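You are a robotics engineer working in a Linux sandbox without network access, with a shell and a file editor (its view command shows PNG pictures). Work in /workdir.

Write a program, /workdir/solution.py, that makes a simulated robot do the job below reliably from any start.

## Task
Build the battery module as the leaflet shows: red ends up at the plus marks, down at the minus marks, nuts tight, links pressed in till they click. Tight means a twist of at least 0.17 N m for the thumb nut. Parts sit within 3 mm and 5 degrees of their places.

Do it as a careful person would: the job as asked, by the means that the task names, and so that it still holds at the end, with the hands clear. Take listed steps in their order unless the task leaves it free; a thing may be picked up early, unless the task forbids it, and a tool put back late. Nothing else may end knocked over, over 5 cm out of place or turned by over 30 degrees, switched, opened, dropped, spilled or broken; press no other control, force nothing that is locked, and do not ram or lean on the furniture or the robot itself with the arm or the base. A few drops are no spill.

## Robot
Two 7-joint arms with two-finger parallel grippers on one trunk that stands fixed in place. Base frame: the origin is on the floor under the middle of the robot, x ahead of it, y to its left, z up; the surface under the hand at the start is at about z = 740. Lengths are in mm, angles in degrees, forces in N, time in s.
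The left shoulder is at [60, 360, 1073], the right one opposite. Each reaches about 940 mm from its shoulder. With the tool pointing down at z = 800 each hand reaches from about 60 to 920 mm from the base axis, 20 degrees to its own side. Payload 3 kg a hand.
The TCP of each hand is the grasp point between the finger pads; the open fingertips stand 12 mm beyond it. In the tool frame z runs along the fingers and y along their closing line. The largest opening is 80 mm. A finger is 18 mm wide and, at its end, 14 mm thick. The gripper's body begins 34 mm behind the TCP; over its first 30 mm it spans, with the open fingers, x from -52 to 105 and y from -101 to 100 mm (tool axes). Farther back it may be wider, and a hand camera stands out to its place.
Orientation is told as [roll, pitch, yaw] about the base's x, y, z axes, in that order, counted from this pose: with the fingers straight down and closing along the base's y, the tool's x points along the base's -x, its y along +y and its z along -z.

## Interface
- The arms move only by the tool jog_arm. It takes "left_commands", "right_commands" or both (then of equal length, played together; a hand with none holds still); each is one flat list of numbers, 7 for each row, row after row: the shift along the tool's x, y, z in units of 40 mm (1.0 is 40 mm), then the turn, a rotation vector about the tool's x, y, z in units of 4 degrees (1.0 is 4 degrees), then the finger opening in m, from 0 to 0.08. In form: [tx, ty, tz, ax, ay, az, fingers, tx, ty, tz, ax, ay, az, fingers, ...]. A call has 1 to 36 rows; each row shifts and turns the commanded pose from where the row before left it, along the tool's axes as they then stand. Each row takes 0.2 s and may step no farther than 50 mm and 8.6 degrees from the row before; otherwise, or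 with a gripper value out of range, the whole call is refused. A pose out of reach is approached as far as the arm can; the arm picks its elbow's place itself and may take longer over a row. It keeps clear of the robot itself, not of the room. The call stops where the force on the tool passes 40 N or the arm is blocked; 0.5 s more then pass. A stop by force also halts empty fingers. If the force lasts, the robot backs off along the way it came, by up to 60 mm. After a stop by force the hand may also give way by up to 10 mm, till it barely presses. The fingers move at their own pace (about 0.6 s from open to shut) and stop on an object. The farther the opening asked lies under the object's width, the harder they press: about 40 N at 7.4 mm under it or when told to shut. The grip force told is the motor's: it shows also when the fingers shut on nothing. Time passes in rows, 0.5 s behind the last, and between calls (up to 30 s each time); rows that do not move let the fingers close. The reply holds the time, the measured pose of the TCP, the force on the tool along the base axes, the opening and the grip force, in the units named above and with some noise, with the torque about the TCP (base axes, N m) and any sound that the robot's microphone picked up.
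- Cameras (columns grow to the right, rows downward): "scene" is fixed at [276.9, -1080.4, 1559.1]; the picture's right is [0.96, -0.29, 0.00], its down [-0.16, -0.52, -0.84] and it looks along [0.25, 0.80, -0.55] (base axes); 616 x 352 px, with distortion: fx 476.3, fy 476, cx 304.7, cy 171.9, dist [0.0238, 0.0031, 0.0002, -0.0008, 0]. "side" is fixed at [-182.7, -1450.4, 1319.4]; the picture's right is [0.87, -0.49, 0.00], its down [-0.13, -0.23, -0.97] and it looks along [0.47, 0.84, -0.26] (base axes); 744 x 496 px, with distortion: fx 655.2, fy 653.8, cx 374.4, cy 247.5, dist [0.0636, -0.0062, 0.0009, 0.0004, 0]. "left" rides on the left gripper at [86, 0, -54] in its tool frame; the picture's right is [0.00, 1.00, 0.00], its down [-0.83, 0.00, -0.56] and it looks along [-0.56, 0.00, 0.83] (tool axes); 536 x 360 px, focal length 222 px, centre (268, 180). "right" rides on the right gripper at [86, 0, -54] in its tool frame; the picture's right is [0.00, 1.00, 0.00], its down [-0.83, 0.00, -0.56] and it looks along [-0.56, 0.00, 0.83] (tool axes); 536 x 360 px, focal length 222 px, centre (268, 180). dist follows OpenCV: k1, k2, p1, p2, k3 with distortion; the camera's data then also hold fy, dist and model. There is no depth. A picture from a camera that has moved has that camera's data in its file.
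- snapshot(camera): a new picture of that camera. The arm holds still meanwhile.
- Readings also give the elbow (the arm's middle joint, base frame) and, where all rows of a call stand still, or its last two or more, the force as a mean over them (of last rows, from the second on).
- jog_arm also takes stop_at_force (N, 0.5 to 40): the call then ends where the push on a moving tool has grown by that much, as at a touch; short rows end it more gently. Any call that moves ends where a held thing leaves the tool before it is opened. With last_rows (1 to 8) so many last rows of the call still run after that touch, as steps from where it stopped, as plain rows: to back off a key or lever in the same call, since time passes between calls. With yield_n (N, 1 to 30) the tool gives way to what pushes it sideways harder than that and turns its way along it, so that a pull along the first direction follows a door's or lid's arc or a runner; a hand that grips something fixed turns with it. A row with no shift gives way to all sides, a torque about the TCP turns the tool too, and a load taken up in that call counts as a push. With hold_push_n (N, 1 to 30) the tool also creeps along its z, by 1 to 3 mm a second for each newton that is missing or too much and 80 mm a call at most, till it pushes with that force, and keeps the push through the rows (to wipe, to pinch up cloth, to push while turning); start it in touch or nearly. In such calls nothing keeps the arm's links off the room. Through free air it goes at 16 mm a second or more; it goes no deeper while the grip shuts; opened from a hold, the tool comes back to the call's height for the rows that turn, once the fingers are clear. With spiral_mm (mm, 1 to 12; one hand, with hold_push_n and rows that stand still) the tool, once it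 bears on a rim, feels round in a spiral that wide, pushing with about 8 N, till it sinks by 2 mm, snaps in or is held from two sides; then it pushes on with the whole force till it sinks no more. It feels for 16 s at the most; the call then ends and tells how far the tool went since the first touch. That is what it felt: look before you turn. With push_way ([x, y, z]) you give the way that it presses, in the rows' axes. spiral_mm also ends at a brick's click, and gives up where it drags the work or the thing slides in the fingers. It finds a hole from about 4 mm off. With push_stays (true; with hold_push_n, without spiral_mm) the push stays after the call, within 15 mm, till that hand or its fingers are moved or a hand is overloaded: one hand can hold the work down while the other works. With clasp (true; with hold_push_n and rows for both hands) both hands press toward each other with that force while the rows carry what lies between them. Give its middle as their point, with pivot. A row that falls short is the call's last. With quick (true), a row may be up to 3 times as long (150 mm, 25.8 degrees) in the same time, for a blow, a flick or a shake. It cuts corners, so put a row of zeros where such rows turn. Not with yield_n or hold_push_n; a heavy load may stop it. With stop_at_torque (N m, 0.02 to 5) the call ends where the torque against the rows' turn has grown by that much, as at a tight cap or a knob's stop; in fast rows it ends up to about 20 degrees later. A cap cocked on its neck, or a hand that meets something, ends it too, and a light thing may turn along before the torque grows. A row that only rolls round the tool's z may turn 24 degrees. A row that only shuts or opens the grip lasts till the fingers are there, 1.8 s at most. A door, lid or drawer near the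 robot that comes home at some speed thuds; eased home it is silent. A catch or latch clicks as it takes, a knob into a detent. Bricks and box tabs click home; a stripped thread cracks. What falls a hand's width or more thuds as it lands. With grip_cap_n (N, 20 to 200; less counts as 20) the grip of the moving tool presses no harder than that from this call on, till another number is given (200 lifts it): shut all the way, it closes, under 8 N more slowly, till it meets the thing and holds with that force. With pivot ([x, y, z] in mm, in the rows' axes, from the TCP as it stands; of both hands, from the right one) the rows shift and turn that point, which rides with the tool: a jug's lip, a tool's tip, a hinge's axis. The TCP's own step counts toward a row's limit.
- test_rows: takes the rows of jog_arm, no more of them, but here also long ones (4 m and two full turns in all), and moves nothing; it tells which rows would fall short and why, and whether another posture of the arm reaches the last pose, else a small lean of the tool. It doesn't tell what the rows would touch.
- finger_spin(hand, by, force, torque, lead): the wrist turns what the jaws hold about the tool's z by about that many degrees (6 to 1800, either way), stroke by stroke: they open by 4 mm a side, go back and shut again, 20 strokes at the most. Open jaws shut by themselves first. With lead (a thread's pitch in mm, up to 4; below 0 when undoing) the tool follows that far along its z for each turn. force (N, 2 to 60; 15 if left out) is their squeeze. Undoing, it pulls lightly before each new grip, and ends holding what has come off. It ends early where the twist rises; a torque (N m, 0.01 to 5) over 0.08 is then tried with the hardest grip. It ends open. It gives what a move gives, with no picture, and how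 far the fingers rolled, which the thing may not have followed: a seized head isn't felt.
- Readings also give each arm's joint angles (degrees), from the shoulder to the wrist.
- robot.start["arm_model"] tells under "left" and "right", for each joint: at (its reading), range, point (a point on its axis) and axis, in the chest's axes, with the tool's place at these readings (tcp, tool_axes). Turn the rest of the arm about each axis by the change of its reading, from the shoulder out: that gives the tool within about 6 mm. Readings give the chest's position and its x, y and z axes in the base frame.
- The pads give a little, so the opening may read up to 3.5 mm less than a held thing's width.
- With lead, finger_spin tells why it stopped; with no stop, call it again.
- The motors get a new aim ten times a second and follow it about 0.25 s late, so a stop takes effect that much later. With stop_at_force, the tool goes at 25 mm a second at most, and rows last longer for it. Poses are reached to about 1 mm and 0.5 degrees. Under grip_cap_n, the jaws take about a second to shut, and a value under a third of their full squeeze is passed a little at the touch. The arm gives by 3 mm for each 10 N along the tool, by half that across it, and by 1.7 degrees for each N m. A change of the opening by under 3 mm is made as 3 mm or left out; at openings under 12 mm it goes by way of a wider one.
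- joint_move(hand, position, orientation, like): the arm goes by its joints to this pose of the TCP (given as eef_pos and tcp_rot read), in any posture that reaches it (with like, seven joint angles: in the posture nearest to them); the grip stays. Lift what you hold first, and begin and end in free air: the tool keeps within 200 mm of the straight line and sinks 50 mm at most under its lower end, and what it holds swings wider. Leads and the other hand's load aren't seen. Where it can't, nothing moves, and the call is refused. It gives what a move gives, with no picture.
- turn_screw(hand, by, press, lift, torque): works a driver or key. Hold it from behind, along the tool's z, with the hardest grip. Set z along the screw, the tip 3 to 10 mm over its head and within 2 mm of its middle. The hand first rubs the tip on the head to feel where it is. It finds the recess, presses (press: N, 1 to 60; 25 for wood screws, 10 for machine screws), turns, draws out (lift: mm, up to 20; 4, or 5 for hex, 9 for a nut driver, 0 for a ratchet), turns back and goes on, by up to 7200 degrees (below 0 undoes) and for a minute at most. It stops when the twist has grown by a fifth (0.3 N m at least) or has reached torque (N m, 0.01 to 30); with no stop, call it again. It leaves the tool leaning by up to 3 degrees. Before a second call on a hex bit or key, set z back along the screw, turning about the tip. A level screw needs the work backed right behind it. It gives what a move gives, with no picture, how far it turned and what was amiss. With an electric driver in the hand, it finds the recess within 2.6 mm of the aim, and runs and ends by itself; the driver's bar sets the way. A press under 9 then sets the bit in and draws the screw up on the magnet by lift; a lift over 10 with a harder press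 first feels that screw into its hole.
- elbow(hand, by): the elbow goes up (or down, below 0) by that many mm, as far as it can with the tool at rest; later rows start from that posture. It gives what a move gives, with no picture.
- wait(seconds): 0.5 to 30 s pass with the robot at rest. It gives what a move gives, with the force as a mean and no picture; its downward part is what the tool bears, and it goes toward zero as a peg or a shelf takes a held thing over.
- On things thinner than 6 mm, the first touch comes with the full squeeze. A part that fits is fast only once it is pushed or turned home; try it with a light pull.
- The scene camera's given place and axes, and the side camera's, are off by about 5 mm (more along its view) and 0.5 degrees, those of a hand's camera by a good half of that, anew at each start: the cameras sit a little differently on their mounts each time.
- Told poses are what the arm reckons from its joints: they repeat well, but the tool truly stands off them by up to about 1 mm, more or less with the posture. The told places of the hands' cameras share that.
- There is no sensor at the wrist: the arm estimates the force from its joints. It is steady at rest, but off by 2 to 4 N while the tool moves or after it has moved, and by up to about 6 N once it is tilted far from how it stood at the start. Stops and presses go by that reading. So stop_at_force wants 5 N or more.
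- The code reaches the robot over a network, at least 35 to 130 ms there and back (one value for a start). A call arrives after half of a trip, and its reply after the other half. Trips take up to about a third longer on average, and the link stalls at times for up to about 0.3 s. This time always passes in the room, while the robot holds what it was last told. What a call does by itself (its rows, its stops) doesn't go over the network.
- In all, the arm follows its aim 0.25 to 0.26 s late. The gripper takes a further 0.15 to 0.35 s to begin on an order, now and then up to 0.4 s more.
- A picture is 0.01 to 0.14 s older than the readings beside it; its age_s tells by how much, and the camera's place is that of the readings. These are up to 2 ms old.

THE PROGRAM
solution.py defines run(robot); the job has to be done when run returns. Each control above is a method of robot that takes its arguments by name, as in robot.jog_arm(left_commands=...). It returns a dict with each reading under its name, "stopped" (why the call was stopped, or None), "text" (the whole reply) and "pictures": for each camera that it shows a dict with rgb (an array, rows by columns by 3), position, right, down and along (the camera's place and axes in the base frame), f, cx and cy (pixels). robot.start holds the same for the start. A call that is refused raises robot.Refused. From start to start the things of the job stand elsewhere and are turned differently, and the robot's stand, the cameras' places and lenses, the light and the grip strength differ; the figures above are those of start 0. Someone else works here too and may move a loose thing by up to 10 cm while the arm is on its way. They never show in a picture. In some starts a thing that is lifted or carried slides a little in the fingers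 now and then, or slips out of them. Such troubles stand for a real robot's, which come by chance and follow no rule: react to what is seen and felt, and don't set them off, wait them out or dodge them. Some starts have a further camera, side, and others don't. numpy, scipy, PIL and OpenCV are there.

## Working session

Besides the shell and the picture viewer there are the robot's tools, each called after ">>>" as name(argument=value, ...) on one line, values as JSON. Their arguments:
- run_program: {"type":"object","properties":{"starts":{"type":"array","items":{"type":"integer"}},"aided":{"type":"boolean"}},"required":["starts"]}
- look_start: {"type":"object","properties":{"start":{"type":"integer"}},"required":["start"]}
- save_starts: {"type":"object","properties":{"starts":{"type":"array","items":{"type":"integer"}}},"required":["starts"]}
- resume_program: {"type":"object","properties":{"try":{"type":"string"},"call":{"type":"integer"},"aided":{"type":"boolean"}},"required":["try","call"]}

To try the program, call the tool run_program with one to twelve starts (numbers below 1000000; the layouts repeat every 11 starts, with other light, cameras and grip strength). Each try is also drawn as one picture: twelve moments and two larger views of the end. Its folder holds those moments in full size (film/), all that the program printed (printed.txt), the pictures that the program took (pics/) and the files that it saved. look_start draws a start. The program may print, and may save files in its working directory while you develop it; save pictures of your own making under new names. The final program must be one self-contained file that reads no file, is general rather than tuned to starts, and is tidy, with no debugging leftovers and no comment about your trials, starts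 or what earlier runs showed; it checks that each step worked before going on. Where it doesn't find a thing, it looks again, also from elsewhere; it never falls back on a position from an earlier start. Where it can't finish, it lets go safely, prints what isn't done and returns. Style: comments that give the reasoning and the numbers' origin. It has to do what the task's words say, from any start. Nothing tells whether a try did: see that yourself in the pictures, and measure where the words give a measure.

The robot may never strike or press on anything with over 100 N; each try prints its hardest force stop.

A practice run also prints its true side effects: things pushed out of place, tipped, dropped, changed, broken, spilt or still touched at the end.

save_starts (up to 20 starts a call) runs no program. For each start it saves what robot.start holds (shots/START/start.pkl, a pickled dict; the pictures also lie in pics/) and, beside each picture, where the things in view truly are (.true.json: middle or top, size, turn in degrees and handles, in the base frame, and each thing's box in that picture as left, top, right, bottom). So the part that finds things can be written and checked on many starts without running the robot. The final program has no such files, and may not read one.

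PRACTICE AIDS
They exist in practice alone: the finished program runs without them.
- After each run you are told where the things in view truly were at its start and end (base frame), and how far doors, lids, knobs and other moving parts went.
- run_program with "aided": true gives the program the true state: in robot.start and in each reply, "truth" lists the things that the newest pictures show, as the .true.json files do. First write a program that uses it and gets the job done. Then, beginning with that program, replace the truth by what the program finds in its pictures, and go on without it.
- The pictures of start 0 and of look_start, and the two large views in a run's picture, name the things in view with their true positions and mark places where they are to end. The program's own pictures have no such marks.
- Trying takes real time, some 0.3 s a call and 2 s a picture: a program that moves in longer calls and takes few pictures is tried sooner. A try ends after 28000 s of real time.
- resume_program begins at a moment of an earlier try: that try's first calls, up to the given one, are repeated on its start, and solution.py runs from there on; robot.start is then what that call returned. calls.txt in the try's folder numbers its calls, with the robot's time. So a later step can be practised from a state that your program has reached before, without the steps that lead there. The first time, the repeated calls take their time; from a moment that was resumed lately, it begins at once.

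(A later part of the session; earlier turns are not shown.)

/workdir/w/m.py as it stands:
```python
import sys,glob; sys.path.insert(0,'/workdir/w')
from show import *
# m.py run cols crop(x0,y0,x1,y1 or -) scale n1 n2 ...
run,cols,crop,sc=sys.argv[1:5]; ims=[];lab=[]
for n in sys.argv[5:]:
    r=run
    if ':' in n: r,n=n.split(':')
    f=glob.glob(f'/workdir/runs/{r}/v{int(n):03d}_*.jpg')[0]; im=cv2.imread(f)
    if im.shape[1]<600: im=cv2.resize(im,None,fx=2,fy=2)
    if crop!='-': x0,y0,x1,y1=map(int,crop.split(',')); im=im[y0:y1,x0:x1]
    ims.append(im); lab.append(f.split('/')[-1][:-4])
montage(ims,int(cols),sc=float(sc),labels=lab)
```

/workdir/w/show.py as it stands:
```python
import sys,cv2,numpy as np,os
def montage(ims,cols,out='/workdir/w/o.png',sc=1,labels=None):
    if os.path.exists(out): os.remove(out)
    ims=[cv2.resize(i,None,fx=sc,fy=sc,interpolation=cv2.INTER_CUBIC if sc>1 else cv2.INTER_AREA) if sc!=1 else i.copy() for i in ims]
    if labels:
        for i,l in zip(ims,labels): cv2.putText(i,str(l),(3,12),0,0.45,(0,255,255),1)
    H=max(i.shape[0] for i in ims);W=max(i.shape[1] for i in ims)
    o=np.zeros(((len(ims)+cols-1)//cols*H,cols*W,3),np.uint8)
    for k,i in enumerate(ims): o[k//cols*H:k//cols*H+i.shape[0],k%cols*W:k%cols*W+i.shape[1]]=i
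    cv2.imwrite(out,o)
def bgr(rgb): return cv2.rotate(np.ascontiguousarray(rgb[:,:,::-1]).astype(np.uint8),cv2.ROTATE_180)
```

>>> run_program(starts=[0,1,2,3,4,5,6,7,8,9,10], aided=true)

```text
start 0: the program ran to its end; ended at 1303 s after 575 calls; force stops 0; side effects: none; picture: runs/017_start0/film.png
truly, at the start (base frame, mm): lithium cell middle [820.0, 248.0, 775.0], turned 160.0 degrees; lithium cell middle [818.0, 129.0, 775.0], turned 54.0 degrees; lithium cell middle [640.0, 93.0, 780.0], turned -90.0 degrees; lithium cell middle [750.0, 177.0, 780.0], turned -90.0 degrees; lithium cell middle [789.0, 35.0, 775.0], turned -61.0 degrees; lithium cell middle [750.0, 93.0, 780.0], turned -90.0 degrees; top frame middle [534.0, -29.0, 747.0], turned 40.0 degrees; thumb nut middle [575.0, -384.0, 748.0], turned -82.0 degrees; thumb nut middle [813.0, -242.0, 748.0], turned -20.0 degrees; cell link middle [652.0, -283.0, 748.0], turned -161.0 degrees; cell link middle [723.0, -274.0, 748.0], turned -18.0 degrees; cell link middle [821.0, -191.0, 748.0], turned 180.0 degrees
truly, at the end (base frame, mm): 
top frame: no top frame can be taken
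link 3-4: the way in is not found
link 3-4: the way in is not found
link 3-4: the way in is not found
link 3-4: the way in is not found
link 3-4: the way in is not found
link 3-4: the way in is not found
Giving up: six tries have failed. Not done: link 3-4, link 5-6

start 1: the program ran to its end; ended at 1130 s after 496 calls; force stops 0; side effects: none; picture: runs/017_start1/film.png
truly, at the start (base frame, mm): lithium cell middle [444.0, 225.0, 775.0], turned 97.0 degrees; lithium cell middle [586.0, 53.0, 775.0], turned 142.0 degrees; lithium cell middle [590.0, 243.0, 780.0], turned -90.0 degrees; lithium cell middle [700.0, 327.0, 780.0], turned -90.0 degrees; lithium cell middle [560.0, 399.0, 775.0], turned 75.0 degrees; lithium cell middle [700.0, 243.0, 780.0], turned -90.0 degrees; top frame middle [472.0, 162.0, 747.0], turned -7.0 degrees; thumb nut middle [555.0, -235.0, 748.0], turned 19.0 degrees; thumb nut middle [486.0, -241.0, 748.0], turned -80.0 degrees; cell link middle [488.0, 56.0, 748.0], turned 12.0 degrees; cell link middle [552.0, -82.0, 748.0], turned -110.0 degrees; cell link middle [664.0, -170.0, 751.0], turned -62.0 degrees; leaflet middle [874.0, -62.0, 873.0], turned -96.0 degrees
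truly, at the end (base frame, mm): 
top frame: no top frame can be taken
link 3-4: the link slipped out of the fingers
link 3-4: the way in is not found
link 5-6: the way in is not found
The battery module is built.

start 2: the program ran to its end; ended at 1348 s after 605 calls; force stops 0; side effects: none; picture: runs/017_start2/film.png
truly, at the start (base frame, mm): lithium cell middle [579.0, 183.0, 775.0], turned -20.0 degrees; lithium cell middle [647.0, 139.0, 775.0], turned -34.0 degrees; lithium cell middle [640.0, 243.0, 780.0], turned -90.0 degrees; lithium cell middle [750.0, 327.0, 780.0], turned -90.0 degrees; lithium cell middle [695.0, 213.0, 775.0], turned -22.0 degrees; lithium cell middle [750.0, 243.0, 780.0], turned -90.0 degrees; top frame middle [476.0, 91.0, 747.0], turned -168.0 degrees; thumb nut middle [752.0, -302.0, 748.0], turned 124.0 degrees; thumb nut middle [720.0, -195.0, 748.0], turned -142.0 degrees; cell link middle [628.0, 12.0, 748.0], turned -98.0 degrees; cell link middle [649.0, -118.0, 748.0], turned 46.0 degrees; cell link middle [729.0, -127.0, 748.0], turned 108.0 degrees; leaflet middle [956.0, -22.0, 873.0], turned -79.0 degrees
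truly, at the end (base frame, mm): lithium cell middle [720.0, 11.0, 789.0], turned -2.0 degrees; lithium cell middle [720.0, 115.0, 789.0], turned -5.0 degrees; lithium cell middle [720.0, 37.0, 789.0], turned -100.0 degrees; lithium cell middle [720.0, -15.0, 789.0], turned -98.0 degrees; lithium cell middle [720.0, 63.0, 789.0], turned -87.0 degrees; lithium cell middle [720.0, 89.0, 789.0], turned -45.0 degrees; top frame middle [720.0, 50.0, 823.0], turned 90.0 degrees; thumb nut middle [720.0, 148.0, 839.0], turned -81.0 degrees; thumb nut middle [720.0, -48.0, 839.0], turned -73.0 degrees; cell link middle [720.0, 102.0, 836.0], turned 91.0 degrees; cell link middle [720.0, -2.0, 836.0], turned -90.0 degrees; cell link middle [720.0, 50.0, 836.0], turned 90.0 degrees
top frame: no top frame can be taken
link 1-2: the way in is not found
link 5-6: the way in is not found
link 5-6: the way in is not found
link 5-6: jog_arm is refused: 34 is not a number from 1 to 30
link 5-6: the way in is not found
The battery module is built.

start 3: the program ran to its end; ended at 1148 s after 528 calls; force stops 0; side effects: none; picture: runs/017_start3/film.png
truly, at the start (base frame, mm): lithium cell middle [668.0, 102.0, 775.0], turned 161.0 degrees; lithium cell middle [778.0, 340.0, 775.0], turned 9.0 degrees; lithium cell middle [690.0, 193.0, 780.0], turned -90.0 degrees; lithium cell middle [800.0, 277.0, 780.0], turned -90.0 degrees; lithium cell middle [901.0, 382.0, 775.0], turned 152.0 degrees; lithium cell middle [800.0, 193.0, 780.0], turned -90.0 degrees; top frame middle [557.0, 83.0, 747.0], turned 77.0 degrees; thumb nut middle [574.0, -154.0, 748.0], turned 107.0 degrees; thumb nut middle [757.0, -268.0, 748.0], turned 12.0 degrees;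 cell link middle [673.0, -134.0, 748.0], turned 39.0 degrees; cell link middle [669.0, -58.0, 748.0], turned -179.0 degrees; cell link middle [754.0, -161.0, 748.0], turned -153.0 degrees
truly, at the end (base frame, mm): 
link 1-2: the way in is not found
link 5-6: the right arm did not get through: it fell short
The battery module is built.

start 4: the program ran to its end; ended at 1215 s after 501 calls; force stops 0; side effects: none; picture: runs/017_start4/film.png
truly, at the start (base frame, mm): lithium cell middle [761.0, 28.0, 775.0], turned 56.0 degrees; lithium cell middle [524.0, 124.0, 775.0], turned 104.0 degrees; lithium cell middle [590.0, 193.0, 780.0], turned -90.0 degrees; lithium cell middle [700.0, 277.0, 780.0], turned -90.0 degrees; lithium cell middle [761.0, 137.0, 775.0], turned -43.0 degrees; lithium cell middle [700.0, 193.0, 780.0], turned -90.0 degrees; top frame middle [500.0, -53.0, 747.0], turned -128.0 degrees; thumb nut middle [715.0, -323.0, 748.0], turned -179.0 degrees; thumb nut middle [767.0, -218.0, 748.0], turned 53.0 degrees; cell link middle [471.0, -191.0, 748.0], turned -103.0 degrees; cell link middle [625.0, -209.0, 751.0], turned -110.0 degrees; cell link middle [712.0, -162.0, 748.0], turned 97.0 degrees
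truly, at the end (base frame, mm): 
link 3-4: the way in is not found
link 5-6: no link can be taken
link 5-6: no link is found
link 5-6: no link can be taken
link 5-6: no link is found
link 5-6: no link is found
link 5-6: no link is found
Giving up: six tries have failed. Not done: link 5-6

start 5: the program ran to its end; ended at 1049 s after 481 calls; force stops 0; side effects: none; picture: runs/017_start5/film.png
truly, at the start (base frame, mm): lithium cell middle [638.0, 202.0, 775.0], turned -38.0 degrees; lithium cell middle [760.0, 213.0, 775.0], turned 88.0 degrees; lithium cell middle [690.0, 243.0, 780.0], turned -90.0 degrees; lithium cell middle [800.0, 327.0, 780.0], turned -90.0 degrees; lithium cell middle [857.0, 149.0, 775.0], turned 112.0 degrees; lithium cell middle [800.0, 243.0, 780.0], turned -90.0 degrees; top frame middle [607.0, 12.0, 747.0], turned -47.0 degrees; thumb nut middle [731.0, -284.0, 748.0], turned 115.0 degrees; thumb nut middle [855.0, -208.0, 748.0], turned 53.0 degrees; cell link middle [572.0, -146.0, 748.0], turned 159.0 degrees; cell link middle [767.0, -117.0, 748.0], turned -167.0 degrees; cell link middle [859.0, -1.0, 748.0], turned 73.0 degrees
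truly, at the end (base frame, mm): lithium cell middle [770.0, 11.0, 789.0], turned -106.0 degrees; lithium cell middle [770.0, 63.0, 789.0], turned 139.0 degrees; lithium cell middle [770.0, 37.0, 789.0], turned -93.0 degrees; lithium cell middle [770.0, -15.0, 789.0], turned -78.0 degrees; lithium cell middle [770.0, 115.0, 789.0], turned 168.0 degrees; lithium cell middle [770.0, 89.0, 789.0], turned -129.0 degrees; top frame middle [770.0, 51.0, 823.0], turned -90.0 degrees; thumb nut middle [770.0, 148.0, 839.0], turned 46.0 degrees; thumb nut middle [770.0, -48.0, 839.0], turned 111.0 degrees; cell link middle [770.0, 103.0, 836.0], turned 90.0 degrees; cell link middle [770.0, 51.0, 836.0], turned 90.0 degrees; cell link middle [859.0, -1.0, 748.0], turned 73.0 degrees
cell 3: no sure grasp is found for the link
link 5-6: no link can be taken
link 5-6: no link can be taken
link 5-6: no link can be taken
link 5-6: no link can be taken
link 5-6: no link can be taken
link 5-6: no link can be taken
Giving up: six tries have failed. Not done: link 5-6

start 6: the program ran to its end; ended at 1119 s after 522 calls; force stops 0; side effects: none; picture: runs/017_start6/film.png
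truly, at the start (base frame, mm): lithium cell middle [496.0, -121.0, 775.0], turned -82.0 degrees; lithium cell middle [801.0, 97.0, 775.0], turned 43.0 degrees; lithium cell middle [590.0, 93.0, 780.0], turned -90.0 degrees; lithium cell middle [700.0, 177.0, 780.0], turned -90.0 degrees; lithium cell middle [553.0, 41.0, 775.0], turned -167.0 degrees; lithium cell middle [700.0, 93.0, 780.0], turned -90.0 degrees; top frame middle [756.0, -192.0, 747.0], turned 94.0 degrees; thumb nut middle [447.0, -261.0, 748.0], turned 93.0 degrees; thumb nut middle [589.0, -376.0, 748.0], turned -87.0 degrees; cell link middle [469.0, -196.0, 748.0], turned 159.0 degrees; cell link middle [667.0, -321.0, 748.0], turned 166.0 degrees; cell link middle [609.0, -255.0, 748.0], turned -62.0 degrees
truly, at the end (base frame, mm): lithium cell middle [670.0, -139.0, 789.0], turned -19.0 degrees; lithium cell middle [670.0, -35.0, 789.0], turned 90.0 degrees; lithium cell middle [670.0, -113.0, 789.0], turned -2.0 degrees; lithium cell middle [670.0, -165.0, 789.0], turned -173.0 degrees; lithium cell middle [670.0, -87.0, 789.0], turned -102.0 degrees; lithium cell middle [670.0, -61.0, 789.0], turned 162.0 degrees; top frame middle [670.0, -100.0, 823.0], turned 90.0 degrees; thumb nut middle [670.0, -2.0, 839.0], turned 81.0 degrees; thumb nut middle [670.0, -198.0, 839.0], turned -118.0 degrees; cell link middle [670.0, -152.0, 836.0], turned 90.0 degrees; cell link middle [670.0, -100.0, 836.0], turned -90.0 degrees; cell link middle [670.0, -48.0, 836.0], turned 90.0 degrees
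link 1-2: no sure grasp is found for the link
link 1-2: no sure grasp is found for the link
link 3-4: the way in is not found
link 5-6: the link slipped out of the fingers
The battery module is built.

start 7: the program ran to its end; ended at 1554 s after 649 calls; force stops 0; side effects: none; picture: runs/017_start7/film.png
truly, at the start (base frame, mm): lithium cell middle [769.0, 44.0, 775.0], turned -156.0 degrees; lithium cell middle [488.0, 55.0, 775.0], turned -154.0 degrees; lithium cell middle [590.0, 93.0, 780.0], turned -90.0 degrees; lithium cell middle [700.0, 177.0, 780.0], turned -90.0 degrees; lithium cell middle [750.0, -65.0, 775.0], turned 117.0 degrees; lithium cell middle [700.0, 93.0, 780.0], turned -90.0 degrees; top frame middle [463.0, -93.0, 747.0], turned -83.0 degrees; thumb nut middle [599.0, -379.0, 748.0], turned 17.0 degrees; thumb nut middle [781.0, -369.0, 748.0], turned 98.0 degrees; cell link middle [482.0, -313.0, 748.0], turned -176.0 degrees; cell link middle [580.0, -218.0, 748.0], turned 25.0 degrees; cell link middle [759.0, -119.0, 748.0], turned -153.0 degrees
truly, at the end (base frame, mm): lithium cell middle [670.0, -87.0, 789.0], turned 155.0 degrees; lithium cell middle [670.0, -138.0, 789.0], turned -109.0 degrees; lithium cell middle [670.0, -113.0, 789.0], turned 3.0 degrees; lithium cell middle [670.0, -165.0, 789.0], turned -152.0 degrees; lithium cell middle [670.0, -34.0, 789.0], turned -130.0 degrees; lithium cell middle [670.0, -61.0, 789.0], turned 172.0 degrees; top frame middle [670.0, -100.0, 823.0], turned -90.0 degrees; thumb nut middle [670.0, -198.0, 839.0], turned -15.0 degrees; thumb nut middle [670.0, -2.0, 839.0], turned 73.0 degrees; cell link middle [670.0, -152.0, 836.0], turned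 90.0 degrees; cell link middle [670.0, -100.0, 836.0], turned 90.0 degrees; cell link middle [670.0, -48.0, 836.0], turned 90.0 degrees
top frame: no top frame can be taken
top frame: no top frame can be taken
top frame: no top frame can be taken
top frame: no top frame can be taken
link 1-2: the right arm did not get through: it fell short
link 1-2: the right arm did not get through: it fell short
link 1-2: the right arm did not get through: it fell short
link 3-4: the way in is not found
link 3-4: the way in is not found
link 5-6: the way in is not found
link 5-6: the way in is not found
The battery module is built.

start 8: the program ran to its end; ended at 940 s after 378 calls; force stops 1, the hardest at 40 N; side effects: cm link0 is still touched; picture: runs/017_start8/film.png
truly, at the start (base frame, mm): lithium cell middle [865.0, 114.0, 775.0], turned -84.0 degrees; lithium cell middle [603.0, 282.0, 775.0], turned -114.0 degrees; lithium cell middle [690.0, 193.0, 780.0], turned -90.0 degrees; lithium cell middle [800.0, 277.0, 780.0], turned -90.0 degrees; lithium cell middle [949.0, 277.0, 775.0], turned 59.0 degrees; lithium cell middle [800.0, 193.0, 780.0], turned -90.0 degrees; top frame middle [599.0, 80.0, 747.0], turned 110.0 degrees; thumb nut middle [758.0, -338.0, 748.0], turned 41.0 degrees; thumb nut middle [633.0, -324.0, 748.0], turned -77.0 degrees; cell link middle [649.0, -92.0, 748.0], turned 74.0 degrees; cell link middle [705.0, -185.0, 748.0], turned -100.0 degrees; cell link middle [869.0, -163.0, 748.0], turned -49.0 degrees
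truly, at the end (base frame, mm): 
link 3-4: the right arm did not get through: stopped in row 1 (right hand): the arm was blocked (forearm on something outside); the commanded pose is now the measured one
link 3-4: the right arm did not get through: stopped in row 1 (right hand): the arm was blocked (forearm on something outside); the commanded pose is now the measured one
link 3-4: the right arm did not get through: stopped in row 1 (right hand): the arm was blocked (forearm on something outside); the commanded pose is now the measured one
link 3-4: the right arm did not get through: stopped in row 1 (right hand): the force on the tool passed its limit at 40 N (the readings are from after the stop); the commanded pose is now the measured one
link 3-4: the right arm did not get through: stopped in row 1 (right hand): the arm was blocked (forearm on something outside); the commanded pose is now the measured one
link 3-4: the right arm did not get through: stopped in row 1 (right hand): the arm was blocked (forearm on something outside); the commanded pose is now the measured one
Giving up: six tries have failed. Not done: link 3-4, link 5-6
The hands are not clear: the right arm did not get through: stopped in row 1 (right hand): the arm was blocked (forearm on something outside); the commanded pose is now the measured one
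The hands are not clear: the right arm did not get through: stopped in row 1 (right hand): the arm was blocked; the commanded pose is now the measured one

start 9: the program ran to its end; ended at 243 s after 105 calls; force stops 1, the hardest at 40 N; side effects: cm link2 is still touched; picture: runs/017_start9/film.png
truly, at the start (base frame, mm): lithium cell middle [753.0, -6.0, 775.0], turned -2.0 degrees; lithium cell middle [584.0, 77.0, 775.0], turned 101.0 degrees; lithium cell middle [590.0, 193.0, 780.0], turned -90.0 degrees; lithium cell middle [700.0, 277.0, 780.0], turned -90.0 degrees; lithium cell middle [414.0, 210.0, 775.0], turned -47.0 degrees; lithium cell middle [700.0, 193.0, 780.0], turned -90.0 degrees; top frame middle [486.0, -19.0, 747.0], turned 104.0 degrees; thumb nut middle [447.0, -174.0, 748.0], turned -41.0 degrees; thumb nut middle [757.0, -336.0, 748.0], turned -152.0 degrees; cell link middle [595.0, -256.0, 748.0], turned 54.0 degrees; cell link middle [632.0, -174.0, 748.0], turned -153.0 degrees; cell link middle [754.0, -146.0, 748.0], turned 156.0 degrees
truly, at the end (base frame, mm): lithium cell middle [753.0, -6.0, 775.0], turned -2.0 degrees; lithium cell middle [584.0, 77.0, 775.0], turned 101.0 degrees; lithium cell middle [590.0, 193.0, 780.0], turned -90.0 degrees; lithium cell middle [700.0, 277.0, 780.0], turned -90.0 degrees; lithium cell middle [414.0, 210.0, 775.0], turned -47.0 degrees; lithium cell middle [700.0, 193.0, 780.0], turned -90.0 degrees; top frame middle [487.0, -20.0, 747.0], turned 104.0 degrees; thumb nut middle [447.0, -174.0, 748.0], turned -41.0 degrees; thumb nut middle [757.0, -336.0, 748.0], turned -152.0 degrees; cell link middle [595.0, -256.0, 748.0], turned 54.0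 degrees; cell link middle [632.0, -174.0, 748.0], turned -153.0 degrees; cell link middle [500.0, -2.0, 883.0], turned -149.0 degrees; leaflet middle [922.0, -82.0, 873.0], turned -98.0 degrees
cell 1: no sure grasp is found for the link
cell 1: the right arm did not get through: it fell short
cell 1: the right arm did not get through: it fell short
cell 1: the right arm did not get through: stopped in row 1 (right hand): the force on the tool passed its limit at 40 N (the readings are from after the stop); the commanded pose is now the measured one
cell 1: there is no room to put the link down
cell 1: there is no room to put the link down
Giving up: six tries have failed. Not done: cell 1, cell 3, cell 5, cell 2, cell 4, cell 6, top frame, right thumb nut, left thumb nut, link 1-2, link 3-4, link 5-6
The hands are not clear: there is no room to put the link down
The hands are not clear: there is no room to put the link down

start 10: the program ran to its end; ended at 940 s after 391 calls; force stops 0; side effects: cm link1 is still touched; picture: runs/017_start10/film.png
truly, at the start (base frame, mm): lithium cell middle [859.0, 187.0, 775.0], turned 21.0 degrees; lithium cell middle [583.0, 335.0, 775.0], turned 177.0 degrees; lithium cell middle [690.0, 243.0, 780.0], turned -90.0 degrees; lithium cell middle [800.0, 327.0, 780.0], turned -90.0 degrees; lithium cell middle [746.0, 254.0, 775.0], turned -78.0 degrees; lithium cell middle [800.0, 243.0, 780.0], turned -90.0 degrees; top frame middle [509.0, 87.0, 747.0], turned -41.0 degrees; thumb nut middle [625.0, -251.0, 748.0], turned -166.0 degrees; thumb nut middle [770.0, -172.0, 748.0], turned -131.0 degrees; cell link middle [540.0, -75.0, 748.0], turned -10.0 degrees; cell link middle [678.0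, -164.0, 748.0], turned 158.0 degrees; cell link middle [709.0, -101.0, 748.0], turned -21.0 degrees
truly, at the end (base frame, mm): lithium cell middle [770.0, 115.0, 789.0], turned 75.0 degrees; lithium cell middle [770.0, 11.0, 789.0], turned 154.0 degrees; lithium cell middle [770.0, 37.0, 789.0], turned -86.0 degrees; lithium cell middle [770.0, -15.0, 789.0], turned -83.0 degrees; lithium cell middle [770.0, 63.0, 789.0], turned 35.0 degrees; lithium cell middle [770.0, 89.0, 789.0], turned -130.0 degrees; top frame middle [770.0, 50.0, 823.0], turned -90.0 degrees; thumb nut middle [770.0, 148.0, 839.0], turned -54.0 degrees; thumb nut middle [770.0, -48.0, 839.0], turned -37.0 degrees; cell link middle [540.0, -75.0, 748.0], turned -10.0 degrees; cell link middle [620.0, 37.0, 768.0], turned 90.0 degrees; cell link middle [770.0, 102.0, 836.0], turned 90.0 degrees; leaflet middle [1031.0, 59.0, 873.0], turned -103.0 degrees
top frame: no top frame can be taken
link 1-2: the link is not where it was
link 3-4: the left arm did not get through: stopped in row 1 (left hand): the arm was blocked; the commanded pose is now the measured one
link 3-4: the left arm did not get through: stopped in row 1 (left hand): the arm was blocked; the commanded pose is now the measured one
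link 3-4: the left arm did not get through: stopped in row 1 (left hand): the arm was blocked (forearm on something outside); the commanded pose is now the measured one
link 3-4: the left arm did not get through: stopped in row 1 (left hand): the arm was blocked (forearm on something outside); the commanded pose is now the measured one
link 3-4: the left arm did not get through: stopped in row 1 (left hand): the arm was blocked (forearm on something outside); the commanded pose is now the measured one
link 3-4: the left arm did not get through: stopped in row 1 (left hand): the arm was blocked (forearm on something outside); the commanded pose is now the measured one
Giving up: six tries have failed. Not done: link 3-4, link 5-6
The hands are not clear: the left arm did not get through: stopped in row 1 (left hand): the arm was blocked (forearm on something outside); the commanded pose is now the measured one
The hands are not clear: the left arm did not get through: stopped in row 1 (left hand): the arm was blocked (forearm on something outside); the commanded pose is now the measured one
```

```bash
cd /workdir; for s in 0 1 2 3 4 5 6 7 8 10; do echo == $s; grep -E "load#.*link|fit_in link|spiral link|pushed|check.*link|SEAT.*8[45][0-9]\.|TROUBLE|calib" runs/017_start$s/log.txt | awk '/SEAT/{s=$0;next} /load#/{l=$0;next} /fit_in/{print s; print l} {print}' | cut -c1-210 | head -24; done
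```

```text
== 0
  55.7 calib right [ 1.38 -0.97 -1.85 -0.04 -0.03 -0.47] [ 0.11 -0.21  0.03] [ 0.2  -0.22  0.04] [ 720.5 -100.2  740. ]
  55.7 calib left [-0.01 -4.75 -1.17 -0.39  0.11 -0.36] [-0.11  0.21  0.18] [ 0.21 -0.5   0.09] [ 720.5 -100.2  740. ]
 388.1 TROUBLE no top frame can be taken
 891.6   move right link pick [ 579.3 -119.3  761.3] lean 0 yaw 60 open 29.2 -> SEAT [720.5 -48.2 846. ] lean 0 yaw 90
 900.8   load#51 link share 0.67 shift(tool) [-0.27  0.17 -0.41] turn [0.02 2.81 0.14]
 905.8   fit_in link 1-2 left 1.0 [0.2  0.25] 
 907.2   pushed 14 left 0.69 False
 908.6   pushed 21 left 0.49 False
 910.0   pushed 28 left -0.40 True
 915.0   check#52 link q 0.80 [720.6 -48.4 838. ] tilt 0.3 yaw 90.2 moved [ 0.1 -0.2  1.8]
 942.8   move right link pick [ 581.3 -198.4  761.3] lean 0 yaw -0 open 29.2 -> SEAT [ 720.5 -100.2  846. ] lean 0 yaw 90
 953.4   load#56 link share 0.70 shift(tool) [ 0.16  0.12 -2.33] turn [ 0.01 -5.11  0.04]
 957.9   fit_in link 3-4 left 4.7 [-0.11  1.27] 
 964.0   spiral link 3-4 left 4.5 [-0.31  1.07] right joints allow a turn about the tool's z of: [210.0, -160.0] | the right tool went since the first touch: [-0.2, -0.2, 0.1] | stopped in row 4 (right hand): i
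 964.0 TROUBLE the way in is not found
1003.9   move right link pick [580.6 -80.3 761.3] lean 0 yaw 121 open 29.2 -> SEAT [ 720.5 -100.2  846. ] lean 0 yaw 90
1013.1   load#65 link share 0.64 shift(tool) [ 0.57  0.21 -2.76] turn [-0.01 -6.51  0.07]
1017.9   fit_in link 3-4 left 5.2 [-0.11  1.45] 
1024.1   spiral link 3-4 left 5.1 [0.19 1.45] right joints allow a turn about the tool's z of: [200.0, -160.0] | the right tool went since the first touch: [0.2, 0.0, 0.1] | stopped in row 4 (right hand): it sa
1024.1 TROUBLE the way in is not found
1067.6   move right link pick [579.3 -80.7 761.3] lean 0 yaw 30 open 29.2 -> SEAT [ 720.5 -100.2  846. ] lean 0 yaw 90
1077.6   load#74 link share 0.67 shift(tool) [ 0.15  0.12 -2.61] turn [-0.01 -6.01  0.05]
1083.2   fit_in link 3-4 left 4.7 [-0.01  1.58] 
1100.2   spiral link 3-4 left 4.1 [-0.21  1.28] right joints allow a turn about the tool's z of: [200.0, -170.0] | the right tool went since the first touch: [-0.5, -0.1, -0.6]
== 1
  60.4 calib right [ 0.79 -0.97 -2.56  0.14 -0.28 -0.55] [ 0.16 -0.19  0.21] [-0.03 -0.47 -0.15] [670.11  49.57 740.  ]
  60.4 calib left [ 0.99 -0.77 -2.29 -0.37  0.19 -0.22] [-0.16  0.19  0.1 ] [-0.63 -0.67 -0.03] [670.11  49.57 740.  ]
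 283.5 TROUBLE no top frame can be taken
 766.5   move right link pick [ 663.5 -169.5  763.5] lean 18 yaw 119 open 29.2 -> SEAT [670.1 101.6 848.2] lean 18 yaw 90
 776.1   load#45 link share 0.58 shift(tool) [ 0.34  0.17 -0.18] turn [-0.07 -0.1   0.12]
 780.9   fit_in link 1-2 left 0.9 [0.44 1.33] 
 782.2   pushed 14 left 0.50 False
 783.5   pushed 21 left -0.30 True
 790.3   check#46 link q 0.82 [670.9 101.8 836.8] tilt 2.9 yaw 89.3 moved [0.8 0.2 0.6]
 834.9 TROUBLE the link slipped out of the fingers
 907.3   move right link pick [538.5 -39.9 761.7] lean 3 yaw 121 open 29.2 -> SEAT [670.1  49.6 846.5] lean 3 yaw 90
 915.9   load#61 link share 0.66 shift(tool) [ 0.06  0.19 -1.62] turn [-0.   -5.8   0.09]
 920.3   fit_in link 3-4 left 5.6 [0.43 1.49] 
 927.0   spiral link 3-4 left 5.3 [0.33 1.19] right joints allow a turn about the tool's z of: [190.0, -170.0] | the right tool went since the first touch: [-0.1, -0.3, -0.1] | stopped in row 4 (right hand): it
 927.0 TROUBLE the way in is not found
 966.1   move left link pick [540.1 -39.8 762.2] lean 6 yaw -90 open 29.2 -> SEAT [670.1  49.6 846.9] lean 6 yaw -90
 975.2   load#70 link share 0.62 shift(tool) [ 0.    0.01 -0.27] turn [0.01 2.03 0.01]
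 979.9   fit_in link 3-4 left 0.8 [-0.   -1.14] 
 981.3   pushed 14 left 0.60 False
 982.6   pushed 21 left -0.50 True
 987.2   check#71 link q 0.89 [670.4  50.2 836.3] tilt 0.1 yaw 89.8 moved [0.3 0.6 0.1]
1020.6   move right link pick [498.4  40.5 761.3] lean 0 yaw 121 open 29.2 -> SEAT [670.1  -2.4 846. ] lean 0 yaw 90
1029.4   load#75 link share 0.59 shift(tool) [ 0.81  0.25 -3.06] turn [-0.03 -6.53  0.13]
1034.0   fit_in link 5-6 left 5.7 [-0.15  1.19] 
== 2
  67.5 calib right [ 2.95 -0.16  0.89 -0.02 -0.19  0.16] [-0.18  0.55  0.2 ] [-0.12 -0.41 -0.  ] [719.84  49.79 740.  ]
  67.5 calib left [ 1.59 -0.19  0.65 -0.24  0.15  0.07] [ 0.18 -0.55  0.04] [-0.91  0.38  0.01] [719.84  49.79 740.  ]
 281.8 TROUBLE no top frame can be taken
 844.9   move left link pick [579.6  38.8 761.3] lean 0 yaw -90 open 29.2 -> SEAT [719.9 101.8 846. ] lean 0 yaw -90
 854.1   load#49 link share 0.60 shift(tool) [ 1.32 -0.07  1.38] turn [-0.01  1.75 -0.06]
 858.8   fit_in link 1-2 left 3.3 [-0.09 -1.07] 
 864.2   spiral link 1-2 left 3.3 [ 0.41 -1.47] left joints allow a turn about the tool's z of: [160.0, -210.0] | the left tool went since the first touch: [0.4, -0.4, 0.2] | stopped in row 4 (left hand): it sa
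 864.2 TROUBLE the way in is not found
 902.8   move left link pick [579.7 119.3 761.3] lean 0 yaw 30 open 29.2 -> SEAT [719.9 101.8 846. ] lean 0 yaw -90
 914.3   load#58 link share 0.58 shift(tool) [-0.88 -0.03  0.29] turn [ 0.02  1.47 -0.03]
 919.2   fit_in link 1-2 left 3.4 [ 0.21 -0.79] 
 924.1   spiral link 1-2 left 1.1 [-0.59 -0.19] left joints allow a turn about the tool's z of: [170.0, -210.0] | the left tool went since the first touch: [-0.8, 0.4, 0.4] | stopped in row 4 (left hand): it sa
 925.5   pushed 14 left 0.30 False
 926.9   pushed 21 left -0.40 True
 932.5   check#59 link q 0.86 [720.1 101.6 836.7] tilt 0.7 yaw 90.3 moved [ 0.3 -0.2  0.5]
1005.2   move left link pick [579.1  -1.5 761.3] lean 0 yaw -90 open 29.2 -> SEAT [719.8  49.8 846. ] lean 0 yaw -90
1014.7   load#65 link share 0.57 shift(tool) [-1.2   0.13  0.54] turn [ 0.11 -0.75  0.1 ]
1019.8   fit_in link 3-4 left -0.5 [-0.07 -0.55] 
1025.3   check#66 link q 0.90 [720.2  50.  836.3] tilt 0.1 yaw 89.7 moved [0.3 0.2 0.1]
1056.6   move right link pick [ 659.4 -159.8  761.3] lean 0 yaw 120 open 29.2 -> SEAT [719.8  -2.2 846. ] lean 0 yaw 90
1066.4   load#70 link share 0.80 shift(tool) [-0.79 -0.08 -1.16] turn [ 0.04 -5.42 -0.05]
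1071.4   fit_in link 5-6 left 3.2 [0.26 1.95] 
1077.0   spiral link 5-6 left 3.0 [0.56 1.95] right joints allow a turn about the tool's z of: [180.0, -170.0] | the right tool went since the first touch: [0.3, 0.0, 0.0] | stopped in row 4 (right hand): it sa
1077.0 TROUBLE the way in is not found
== 3
  63.7 calib right [-0.53 -0.99 -4.06 -0.02  0.11 -0.12] [0.11 0.41 0.29] [ 0.5  -0.17 -0.09] [771.22   0.01 740.  ]
  63.7 calib left [ 1.47 -1.72 -2.25 -0.22  0.08 -0.1 ] [-0.11 -0.41  1.45] [ 0.41 -0.83 -0.08] [771.22   0.01 740.  ]
 822.0   move left link pick [617.8   2.  763.7] lean 21 yaw -90 open 29.2 -> SEAT [771.2  52.  848.4] lean 21 yaw -90
 831.4   load#43 link share 0.51 shift(tool) [ 1.93  0.25 -3.67] turn [-0.02  2.87  0.19]
 836.0   fit_in link 1-2 left 7.4 [0.32 0.1 ] 
 842.1   spiral link 1-2 left 4.1 [-1.68  0.7 ] left joints allow a turn about the tool's z of: [150.0, -220.0] | the left tool went since the first touch: [-1.9, 0.9, -3.5] | hardest press of base, trunk or ar
 842.1 TROUBLE the way in is not found
 882.5   move left link pick [620.7  38.8 763.7] lean 21 yaw -60 open 29.2 -> SEAT [771.2  52.  848.4] lean 21 yaw -90
 891.9   load#52 link share 0.52 shift(tool) [ 3.27 -0.01 -3.66] turn [ 0.01  2.72 -0.04]
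 896.5   fit_in link 1-2 left 7.6 [-0.01 -0.29] 
 901.0   spiral link 1-2 left 2.8 [-1.41  2.51] left joints allow a turn about the tool's z of: [160.0, -210.0] | the left tool went since the first touch: [-1.6, 2.8, -4.8] | hardest press of base, trunk or ar
 902.5   pushed 14 left 1.91 False
 904.0   pushed 21 left 1.82 False
 905.4   pushed 28 left 0.82 True
 910.4   check#53 link q 0.88 [769.8  52.4 835.1] tilt 0.7 yaw 89.7 moved [-1.4  0.4 -1.1]
 972.1   move left link pick [619.1   1.5 762.6] lean 9 yaw -90 open 29.2 -> SEAT [771.2   0.  847.3] lean 9 yaw -90
 981.3   load#59 link share 0.52 shift(tool) [-1.32  0.32 -0.53] turn [ 0.07 -1.42  0.34]
 986.1   fit_in link 3-4 left 5.7 [0.08 0.07] 
 992.3   spiral link 3-4 left 1.0 [-1.22 -2.93] left joints allow a turn about the tool's z of: [150.0, -200.0] | the left tool went since the first touch: [-1.5, -2.7, -4.6] | hardest press of base, trunk or a
 993.8   pushed 14 left 0.69 False
 995.1   pushed 21 left -0.61 True
1000.1   check#60 link q 0.90 [770.4   0.2 837.6] tilt 0.1 yaw 89.8 moved [-0.8  0.2  1.4]
1070.2 TROUBLE the right arm did not get through: it fell short
1114.7   move right link pick [617.7 -39.7 763.7] lean 21 yaw 29 open 29.2 -> SEAT [771.2 -52.  848.4] lean 21 yaw 90
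== 4
  66.7 calib right [0.27 2.95 0.85 0.17 0.19 0.06] [-0.34  0.07 -0.15] [-0.36 -0.36 -0.03] [669.43  -0.04 740.  ]
  66.7 calib left [-3.88 -3.49  3.75  0.14  0.04  0.42] [ 0.34 -0.07  0.56] [-0.87  0.3  -0.24] [669.43  -0.04 740.  ]
 687.7   move right link pick [ 624.6 -208.6  761.3] lean 0 yaw 69 open 29.2 -> SEAT [669.4  52.  846. ] lean 0 yaw 90
 697.0   load#41 link share 0.62 shift(tool) [ 0.28 -0.26 -0.44] turn [ 0.    2.85 -0.16]
 701.4   fit_in link 1-2 left 0.7 [0.69 0.39] 
 702.8   pushed 14 left 0.60 False
 704.1   pushed 21 left -0.40 True
 708.7   check#42 link q 0.82 [670.2  52.5 835.4] tilt 1.5 yaw 89.8 moved [ 0.8  0.6 -0.8]
 735.6   move right link pick [ 541.2 -161.   761.3] lean 0 yaw 30 open 29.2 -> SEAT [669.4  -0.  846. ] lean 0 yaw 90
 745.6   load#46 link share 0.64 shift(tool) [ 0.02 -0.21 -2.07] turn [-0.01 -5.6  -0.09]
 750.2   fit_in link 3-4 left 4.4 [0.78 1.24] 
 759.0   spiral link 3-4 left 4.2 [0.88 1.14] right joints allow a turn about the tool's z of: [200.0, -180.0] | the right tool went since the first touch: [0.1, -0.1, -0.1] | stopped in row 4 (right hand): it 
 759.0 TROUBLE the way in is not found
 809.0   move left link pick [544.1   0.9 761.3] lean 0 yaw -1 open 29.2 -> SEAT [669.4  -0.  846. ] lean 0 yaw -90
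 819.9   load#55 link share 0.68 shift(tool) [ 0.84  0.19 -0.89] turn [-0.05  2.91  0.17]
 824.8   fit_in link 3-4 left 1.1 [ 0.24 -0.66] 
 826.2   pushed 14 left 0.50 False
 827.5   pushed 21 left -0.60 True
 832.1   check#56 link q 0.85 [670.2  -0.2 836.3] tilt 1.1 yaw 89.8 moved [ 0.8 -0.2  0.1]
 832.1 TROUBLE no link can be taken
 893.6 TROUBLE no link is found
 938.8 TROUBLE no link can be taken
1005.0 TROUBLE no link is found
1093.6 TROUBLE no link is found
== 5
  53.4 calib right [ 1.64  2.35 -1.44 -0.3  -0.02 -0.19] [-0.4  -0.61  0.21] [ 0.23 -0.16 -0.11] [769.73  49.76 740.  ]
  53.4 calib left [ 3.37 -1.93 -0.2   0.21 -0.08 -0.17] [0.4  0.61 0.52] [-0.14 -0.67 -0.24] [769.73  49.76 740.  ]
 113.5 TROUBLE no sure grasp is found for the link
 823.0   move left link pick [617.9  -0.9 761.7] lean 3 yaw -90 open 29.2 -> SEAT [769.7 101.8 846.5] lean 3 yaw -90
 832.1   load#52 link share 0.52 shift(tool) [-0.94  0.17 -0.73] turn [ 0.06 -0.66  0.06]
 836.7   fit_in link 1-2 left 0.7 [ 0.43 -0.13] 
 838.0   pushed 14 left 0.59 False
 839.4   pushed 21 left -0.51 True
 844.2   check#53 link q 0.83 [770.2 102.1 835.8] tilt 1.0 yaw 89.8 moved [ 0.4  0.4 -0.4]
 913.2   move left link pick [619.5  -3.3 762.6] lean 9 yaw -91 open 29.2 -> SEAT [769.7  49.8 847.3] lean 9 yaw -90
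 922.1   load#60 link share 0.66 shift(tool) [0.03 0.4  0.51] turn [-0.02 -0.66  0.18]
 926.9   fit_in link 3-4 left 0.8 [ 0.23 -0.83] 
 928.2   pushed 14 left 0.50 False
 929.6   pushed 21 left -0.60 True
 934.4   check#61 link q 0.84 [770.3  50.2 836. ] tilt 0.6 yaw 90.0 moved [ 0.5  0.5 -0.2]
 934.4 TROUBLE no link can be taken
 956.2 TROUBLE no link can be taken
 976.5 TROUBLE no link can be taken
 997.6 TROUBLE no link can be taken
1020.3 TROUBLE no link can be taken
1041.3 TROUBLE no link can be taken
== 6
  61.4 calib right [-1.13 -0.18  4.24 -0.33 -0.18 -0.19] [0.25 0.24 0.34] [-0.53  0.07 -0.16] [670.01 -99.47 740.  ]
  61.4 calib left [ 1.94 -0.91 -2.59 -0.   -0.08 -0.18] [-0.25 -0.24  0.69] [ 0.17  0.74 -0.16] [670.01 -99.47 740.  ]
 810.2 TROUBLE no sure grasp is found for the link
 850.1 TROUBLE no sure grasp is found for the link
 898.7   move right link pick [ 540.2 -118.5  761.3] lean 0 yaw 61 open 29.2 -> SEAT [669.8 -47.5 846. ] lean 0 yaw 90
 907.4   load#64 link share 0.54 shift(tool) [ 1.03 -0.08 -0.95] turn [ 0.06  3.79 -0.05]
 912.2   fit_in link 1-2 left 0.9 [0.43 1.2 ] 
 913.5   pushed 14 left 0.60 False
 914.9   pushed 21 left -0.30 True
 920.2   check#65 link q 0.82 [671.  -46.5 835.6] tilt 1.9 yaw 90.5 moved [ 1.2  1.  -0.6]
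 971.5   move right link pick [ 662.8 -320.3  761.3] lean 0 yaw 31 open 29.2 -> SEAT [670.  -99.5 846. ] lean 0 yaw 90
 981.2   load#71 link share 0.65 shift(tool) [-2.22 -0.04 -0.83] turn [ 0.07 -2.99 -0.03]
 985.5   fit_in link 3-4 left 9.4 [ 0.14 -0.14] 
 990.2   spiral link 3-4 left 4.5 [0.54 3.66] right joints allow a turn about the tool's z of: [210.0, -170.0] | the right tool went since the first touch: [0.2, 3.5, -4.7] | stopped in row 4 (right hand): it s
 990.2 TROUBLE the way in is not found
1031.3   move right link pick [540.4 -83.1 761.3] lean 0 yaw 91 open 29.2 -> SEAT [670.  -99.5 846. ] lean 0 yaw 90
1040.4   load#80 link share 0.54 shift(tool) [-0.19  0.07 -1.96] turn [-0.   -1.28 -0.09]
1044.9   fit_in link 3-4 left 0.3 [0.21 0.6 ] 
1046.2   pushed 14 left -1.20 True
1050.9   check#81 link q 0.82 [670.7 -99.8 838.6] tilt 0.3 yaw 90.2 moved [ 0.7 -0.3  2.4]
1066.0 TROUBLE the link slipped out of the fingers
1094.3   move right link pick [ 498.3 -201.   761.3] lean 0 yaw 123 open 29.2 -> SEAT [ 670.2 -151.5  846. ] lean 0 yaw 90
1103.4   load#90 link share 0.55 shift(tool) [-0.15  0.08 -1.96] turn [ 0.09 -1.45 -0.11]
1108.2   fit_in link 5-6 left 2.9 [0.1  1.02] 
== 7
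  53.7 calib right [-3.88  3.06  2.26  0.08 -0.03 -0.5 ] [0.22 0.1  0.58] [-0.62  0.21  0.03] [669.66 -99.29 740.  ]
  53.7 calib left [ 2.19 -0.95 -4.16 -0.17  0.18 -0.13] [-0.22 -0.1   0.21] [-0.19  0.57 -0.01] [669.66 -99.29 740.  ]
 422.8 TROUBLE no top frame can be taken
 473.5 TROUBLE no top frame can be taken
 524.3 TROUBLE no top frame can be taken
 574.0 TROUBLE no top frame can be taken
1088.1 TROUBLE the right arm did not get through: it fell short
1092.5 TROUBLE the right arm did not get through: it fell short
1096.7 TROUBLE the right arm did not get through: it fell short
1137.0   move right link pick [539.9 -80.  761.3] lean 0 yaw 89 open 29.2 -> SEAT [669.7 -47.3 846. ] lean 0 yaw 90
1146.4   load#73 link share 0.63 shift(tool) [ 0.04 -0.15 -1.59] turn [ 0.   -0.95 -0.07]
1151.2   fit_in link 1-2 left 3.5 [0.35 0.29] 
1153.6   spiral link 1-2 left -0.0 [0.15 0.09] right joints allow a turn about the tool's z of: [210.0, -180.0] | the right tool went since the first touch: [-0.2, -0.2, -3.4] | heard: snap | stopped in row 4 (
1158.6   check#74 link q 0.84 [670.7 -47.1 836.1] tilt 1.4 yaw 89.7 moved [ 1.1  0.2 -0.1]
1203.7   move right link pick [ 541.  -198.5  761.3] lean 0 yaw 30 open 29.2 -> SEAT [669.7 -99.3 846. ] lean 0 yaw 90
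1213.6   load#80 link share 0.66 shift(tool) [ 0.75 -0.19 -2.61] turn [-0.09 -6.62  0.02]
1219.1   fit_in link 3-4 left 4.8 [0.34 1.86] 
1225.1   spiral link 3-4 left 4.3 [0.74 1.66] right joints allow a turn about the tool's z of: [210.0, -180.0] | the right tool went since the first touch: [0.4, -0.1, -0.5] | stopped in row 4 (right hand): it 
1225.1 TROUBLE the way in is not found
1261.3   move right link pick [542.5 -79.5 761.3] lean 0 yaw 29 open 29.2 -> SEAT [669.7 -99.3 846. ] lean 0 yaw 90
1271.5   load#89 link share 0.74 shift(tool) [ 0.5  -0.14 -2.68] turn [ 0.02 -6.18 -0.1 ]
1277.0   fit_in link 3-4 left 4.8 [0.58 1.24] 
1294.3   spiral link 3-4 left 3.7 [0.08 1.04] right joints allow a turn about the tool's z of: [210.0, -180.0] | the right tool went since the first touch: [-0.4, -0.3, -0.8]
1294.3 TROUBLE the way in is not found
== 8
  75.2 calib right [ 3.49 -4.45 -3.25 -0.37 -0.18  0.11] [ 0.33 -0.08  0.86] [-0.26  0.19 -0.13] [770.36   0.23 740.  ]
  75.2 calib left [ 2.44  0.74 -5.86  0.    0.26  0.1 ] [-0.33  0.08  0.12] [ 0.88  0.22 -0.14] [770.36   0.23 740.  ]
 843.6   move left link pick [499.5   0.9 763.7] lean 21 yaw -61 open 29.2 -> SEAT [770.4  52.2 848.4] lean 21 yaw -90
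 853.7   load#46 link share 0.56 shift(tool) [ 1.24 -0.08  0.24] turn [-0.02  1.31 -0.05]
 858.7   fit_in link 1-2 left 2.6 [-0.3  -1.41] 
 860.1   pushed 14 left 2.30 False
 861.5   pushed 21 left 1.00 True
 866.5   check#47 link q 0.89 [769.8  52.9 835.7] tilt 0.3 yaw 89.9 moved [-0.5  0.7 -0.5]
 912.4 TROUBLE the right arm did not get through: stopped in row 1 (right hand): the arm was blocked (forearm on something outside); the commanded pose is now the measured one
 916.3 TROUBLE the right arm did not get through: stopped in row 1 (right hand): the arm was blocked (forearm on something outside); the commanded pose is now the measured one
 920.1 TROUBLE the right arm did not get through: stopped in row 1 (right hand): the arm was blocked (forearm on something outside); the commanded pose is now the measured one
 923.9 TROUBLE the right arm did not get through: stopped in row 1 (right hand): the force on the tool passed its limit at 40 N (the readings are from after the stop); the commanded pose is now the measured one
 927.7 TROUBLE the right arm did not get through: stopped in row 1 (right hand): the arm was blocked (forearm on something outside); the commanded pose is now the measured one
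 932.2 TROUBLE the right arm did not get through: stopped in row 1 (right hand): the arm was blocked (forearm on something outside); the commanded pose is now the measured one
== 10
  55.4 calib right [-3.17  0.31  4.64 -0.25  0.01  0.2 ] [-0.29 -0.63 -0.24] [0.17 0.4  0.13] [769.85  50.3  740.  ]
  55.4 calib left [-0.58 -0.36 -0.51  0.03 -0.08 -0.04] [ 0.29  0.63 -0.22] [0.48 0.46 0.14] [769.85  50.3  740.  ]
 259.5 TROUBLE no top frame can be taken
 803.0 TROUBLE the link is not where it was
 840.8   move left link pick [626.9 -18.8 762.2] lean 6 yaw -59 open 29.2 -> SEAT [769.9 102.3 846.9] lean 6 yaw -90
 850.3   load#56 link share 0.48 shift(tool) [-0.83  0.12  0.26] turn [ 0.09  0.69 -0.02]
 855.2   fit_in link 1-2 left 0.9 [ 0.11 -0.45] 
 856.6   pushed 14 left 0.50 False
 858.0   pushed 21 left -0.30 True
 865.0   check#57 link q 0.86 [769.7 102.5 835.6] tilt 0.2 yaw 89.7 moved [-0.1  0.2 -0.6]
 911.7 TROUBLE the left arm did not get through: stopped in row 1 (left hand): the arm was blocked; the commanded pose is now the measured one
 915.5 TROUBLE the left arm did not get through: stopped in row 1 (left hand): the arm was blocked; the commanded pose is now the measured one
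 920.1 TROUBLE the left arm did not get through: stopped in row 1 (left hand): the arm was blocked (forearm on something outside); the commanded pose is now the measured one
 924.0 TROUBLE the left arm did not get through: stopped in row 1 (left hand): the arm was blocked (forearm on something outside); the commanded pose is now the measured one
 927.8 TROUBLE the left arm did not get through: stopped in row 1 (left hand): the arm was blocked (forearm on something outside); the commanded pose is now the measured one
 931.8 TROUBLE the left arm did not get through: stopped in row 1 (left hand): the arm was blocked (forearm on something outside); the commanded pose is now the measured one
```

```bash
cd /workdir; python3 w/m.py 017_start0 4 380,60,700,420 1.2 51 56 017_start1:61 017_start2:49 017_start3:43 017_start3:52 017_start6:71 017_start6:80
```

```text
(no output)
```

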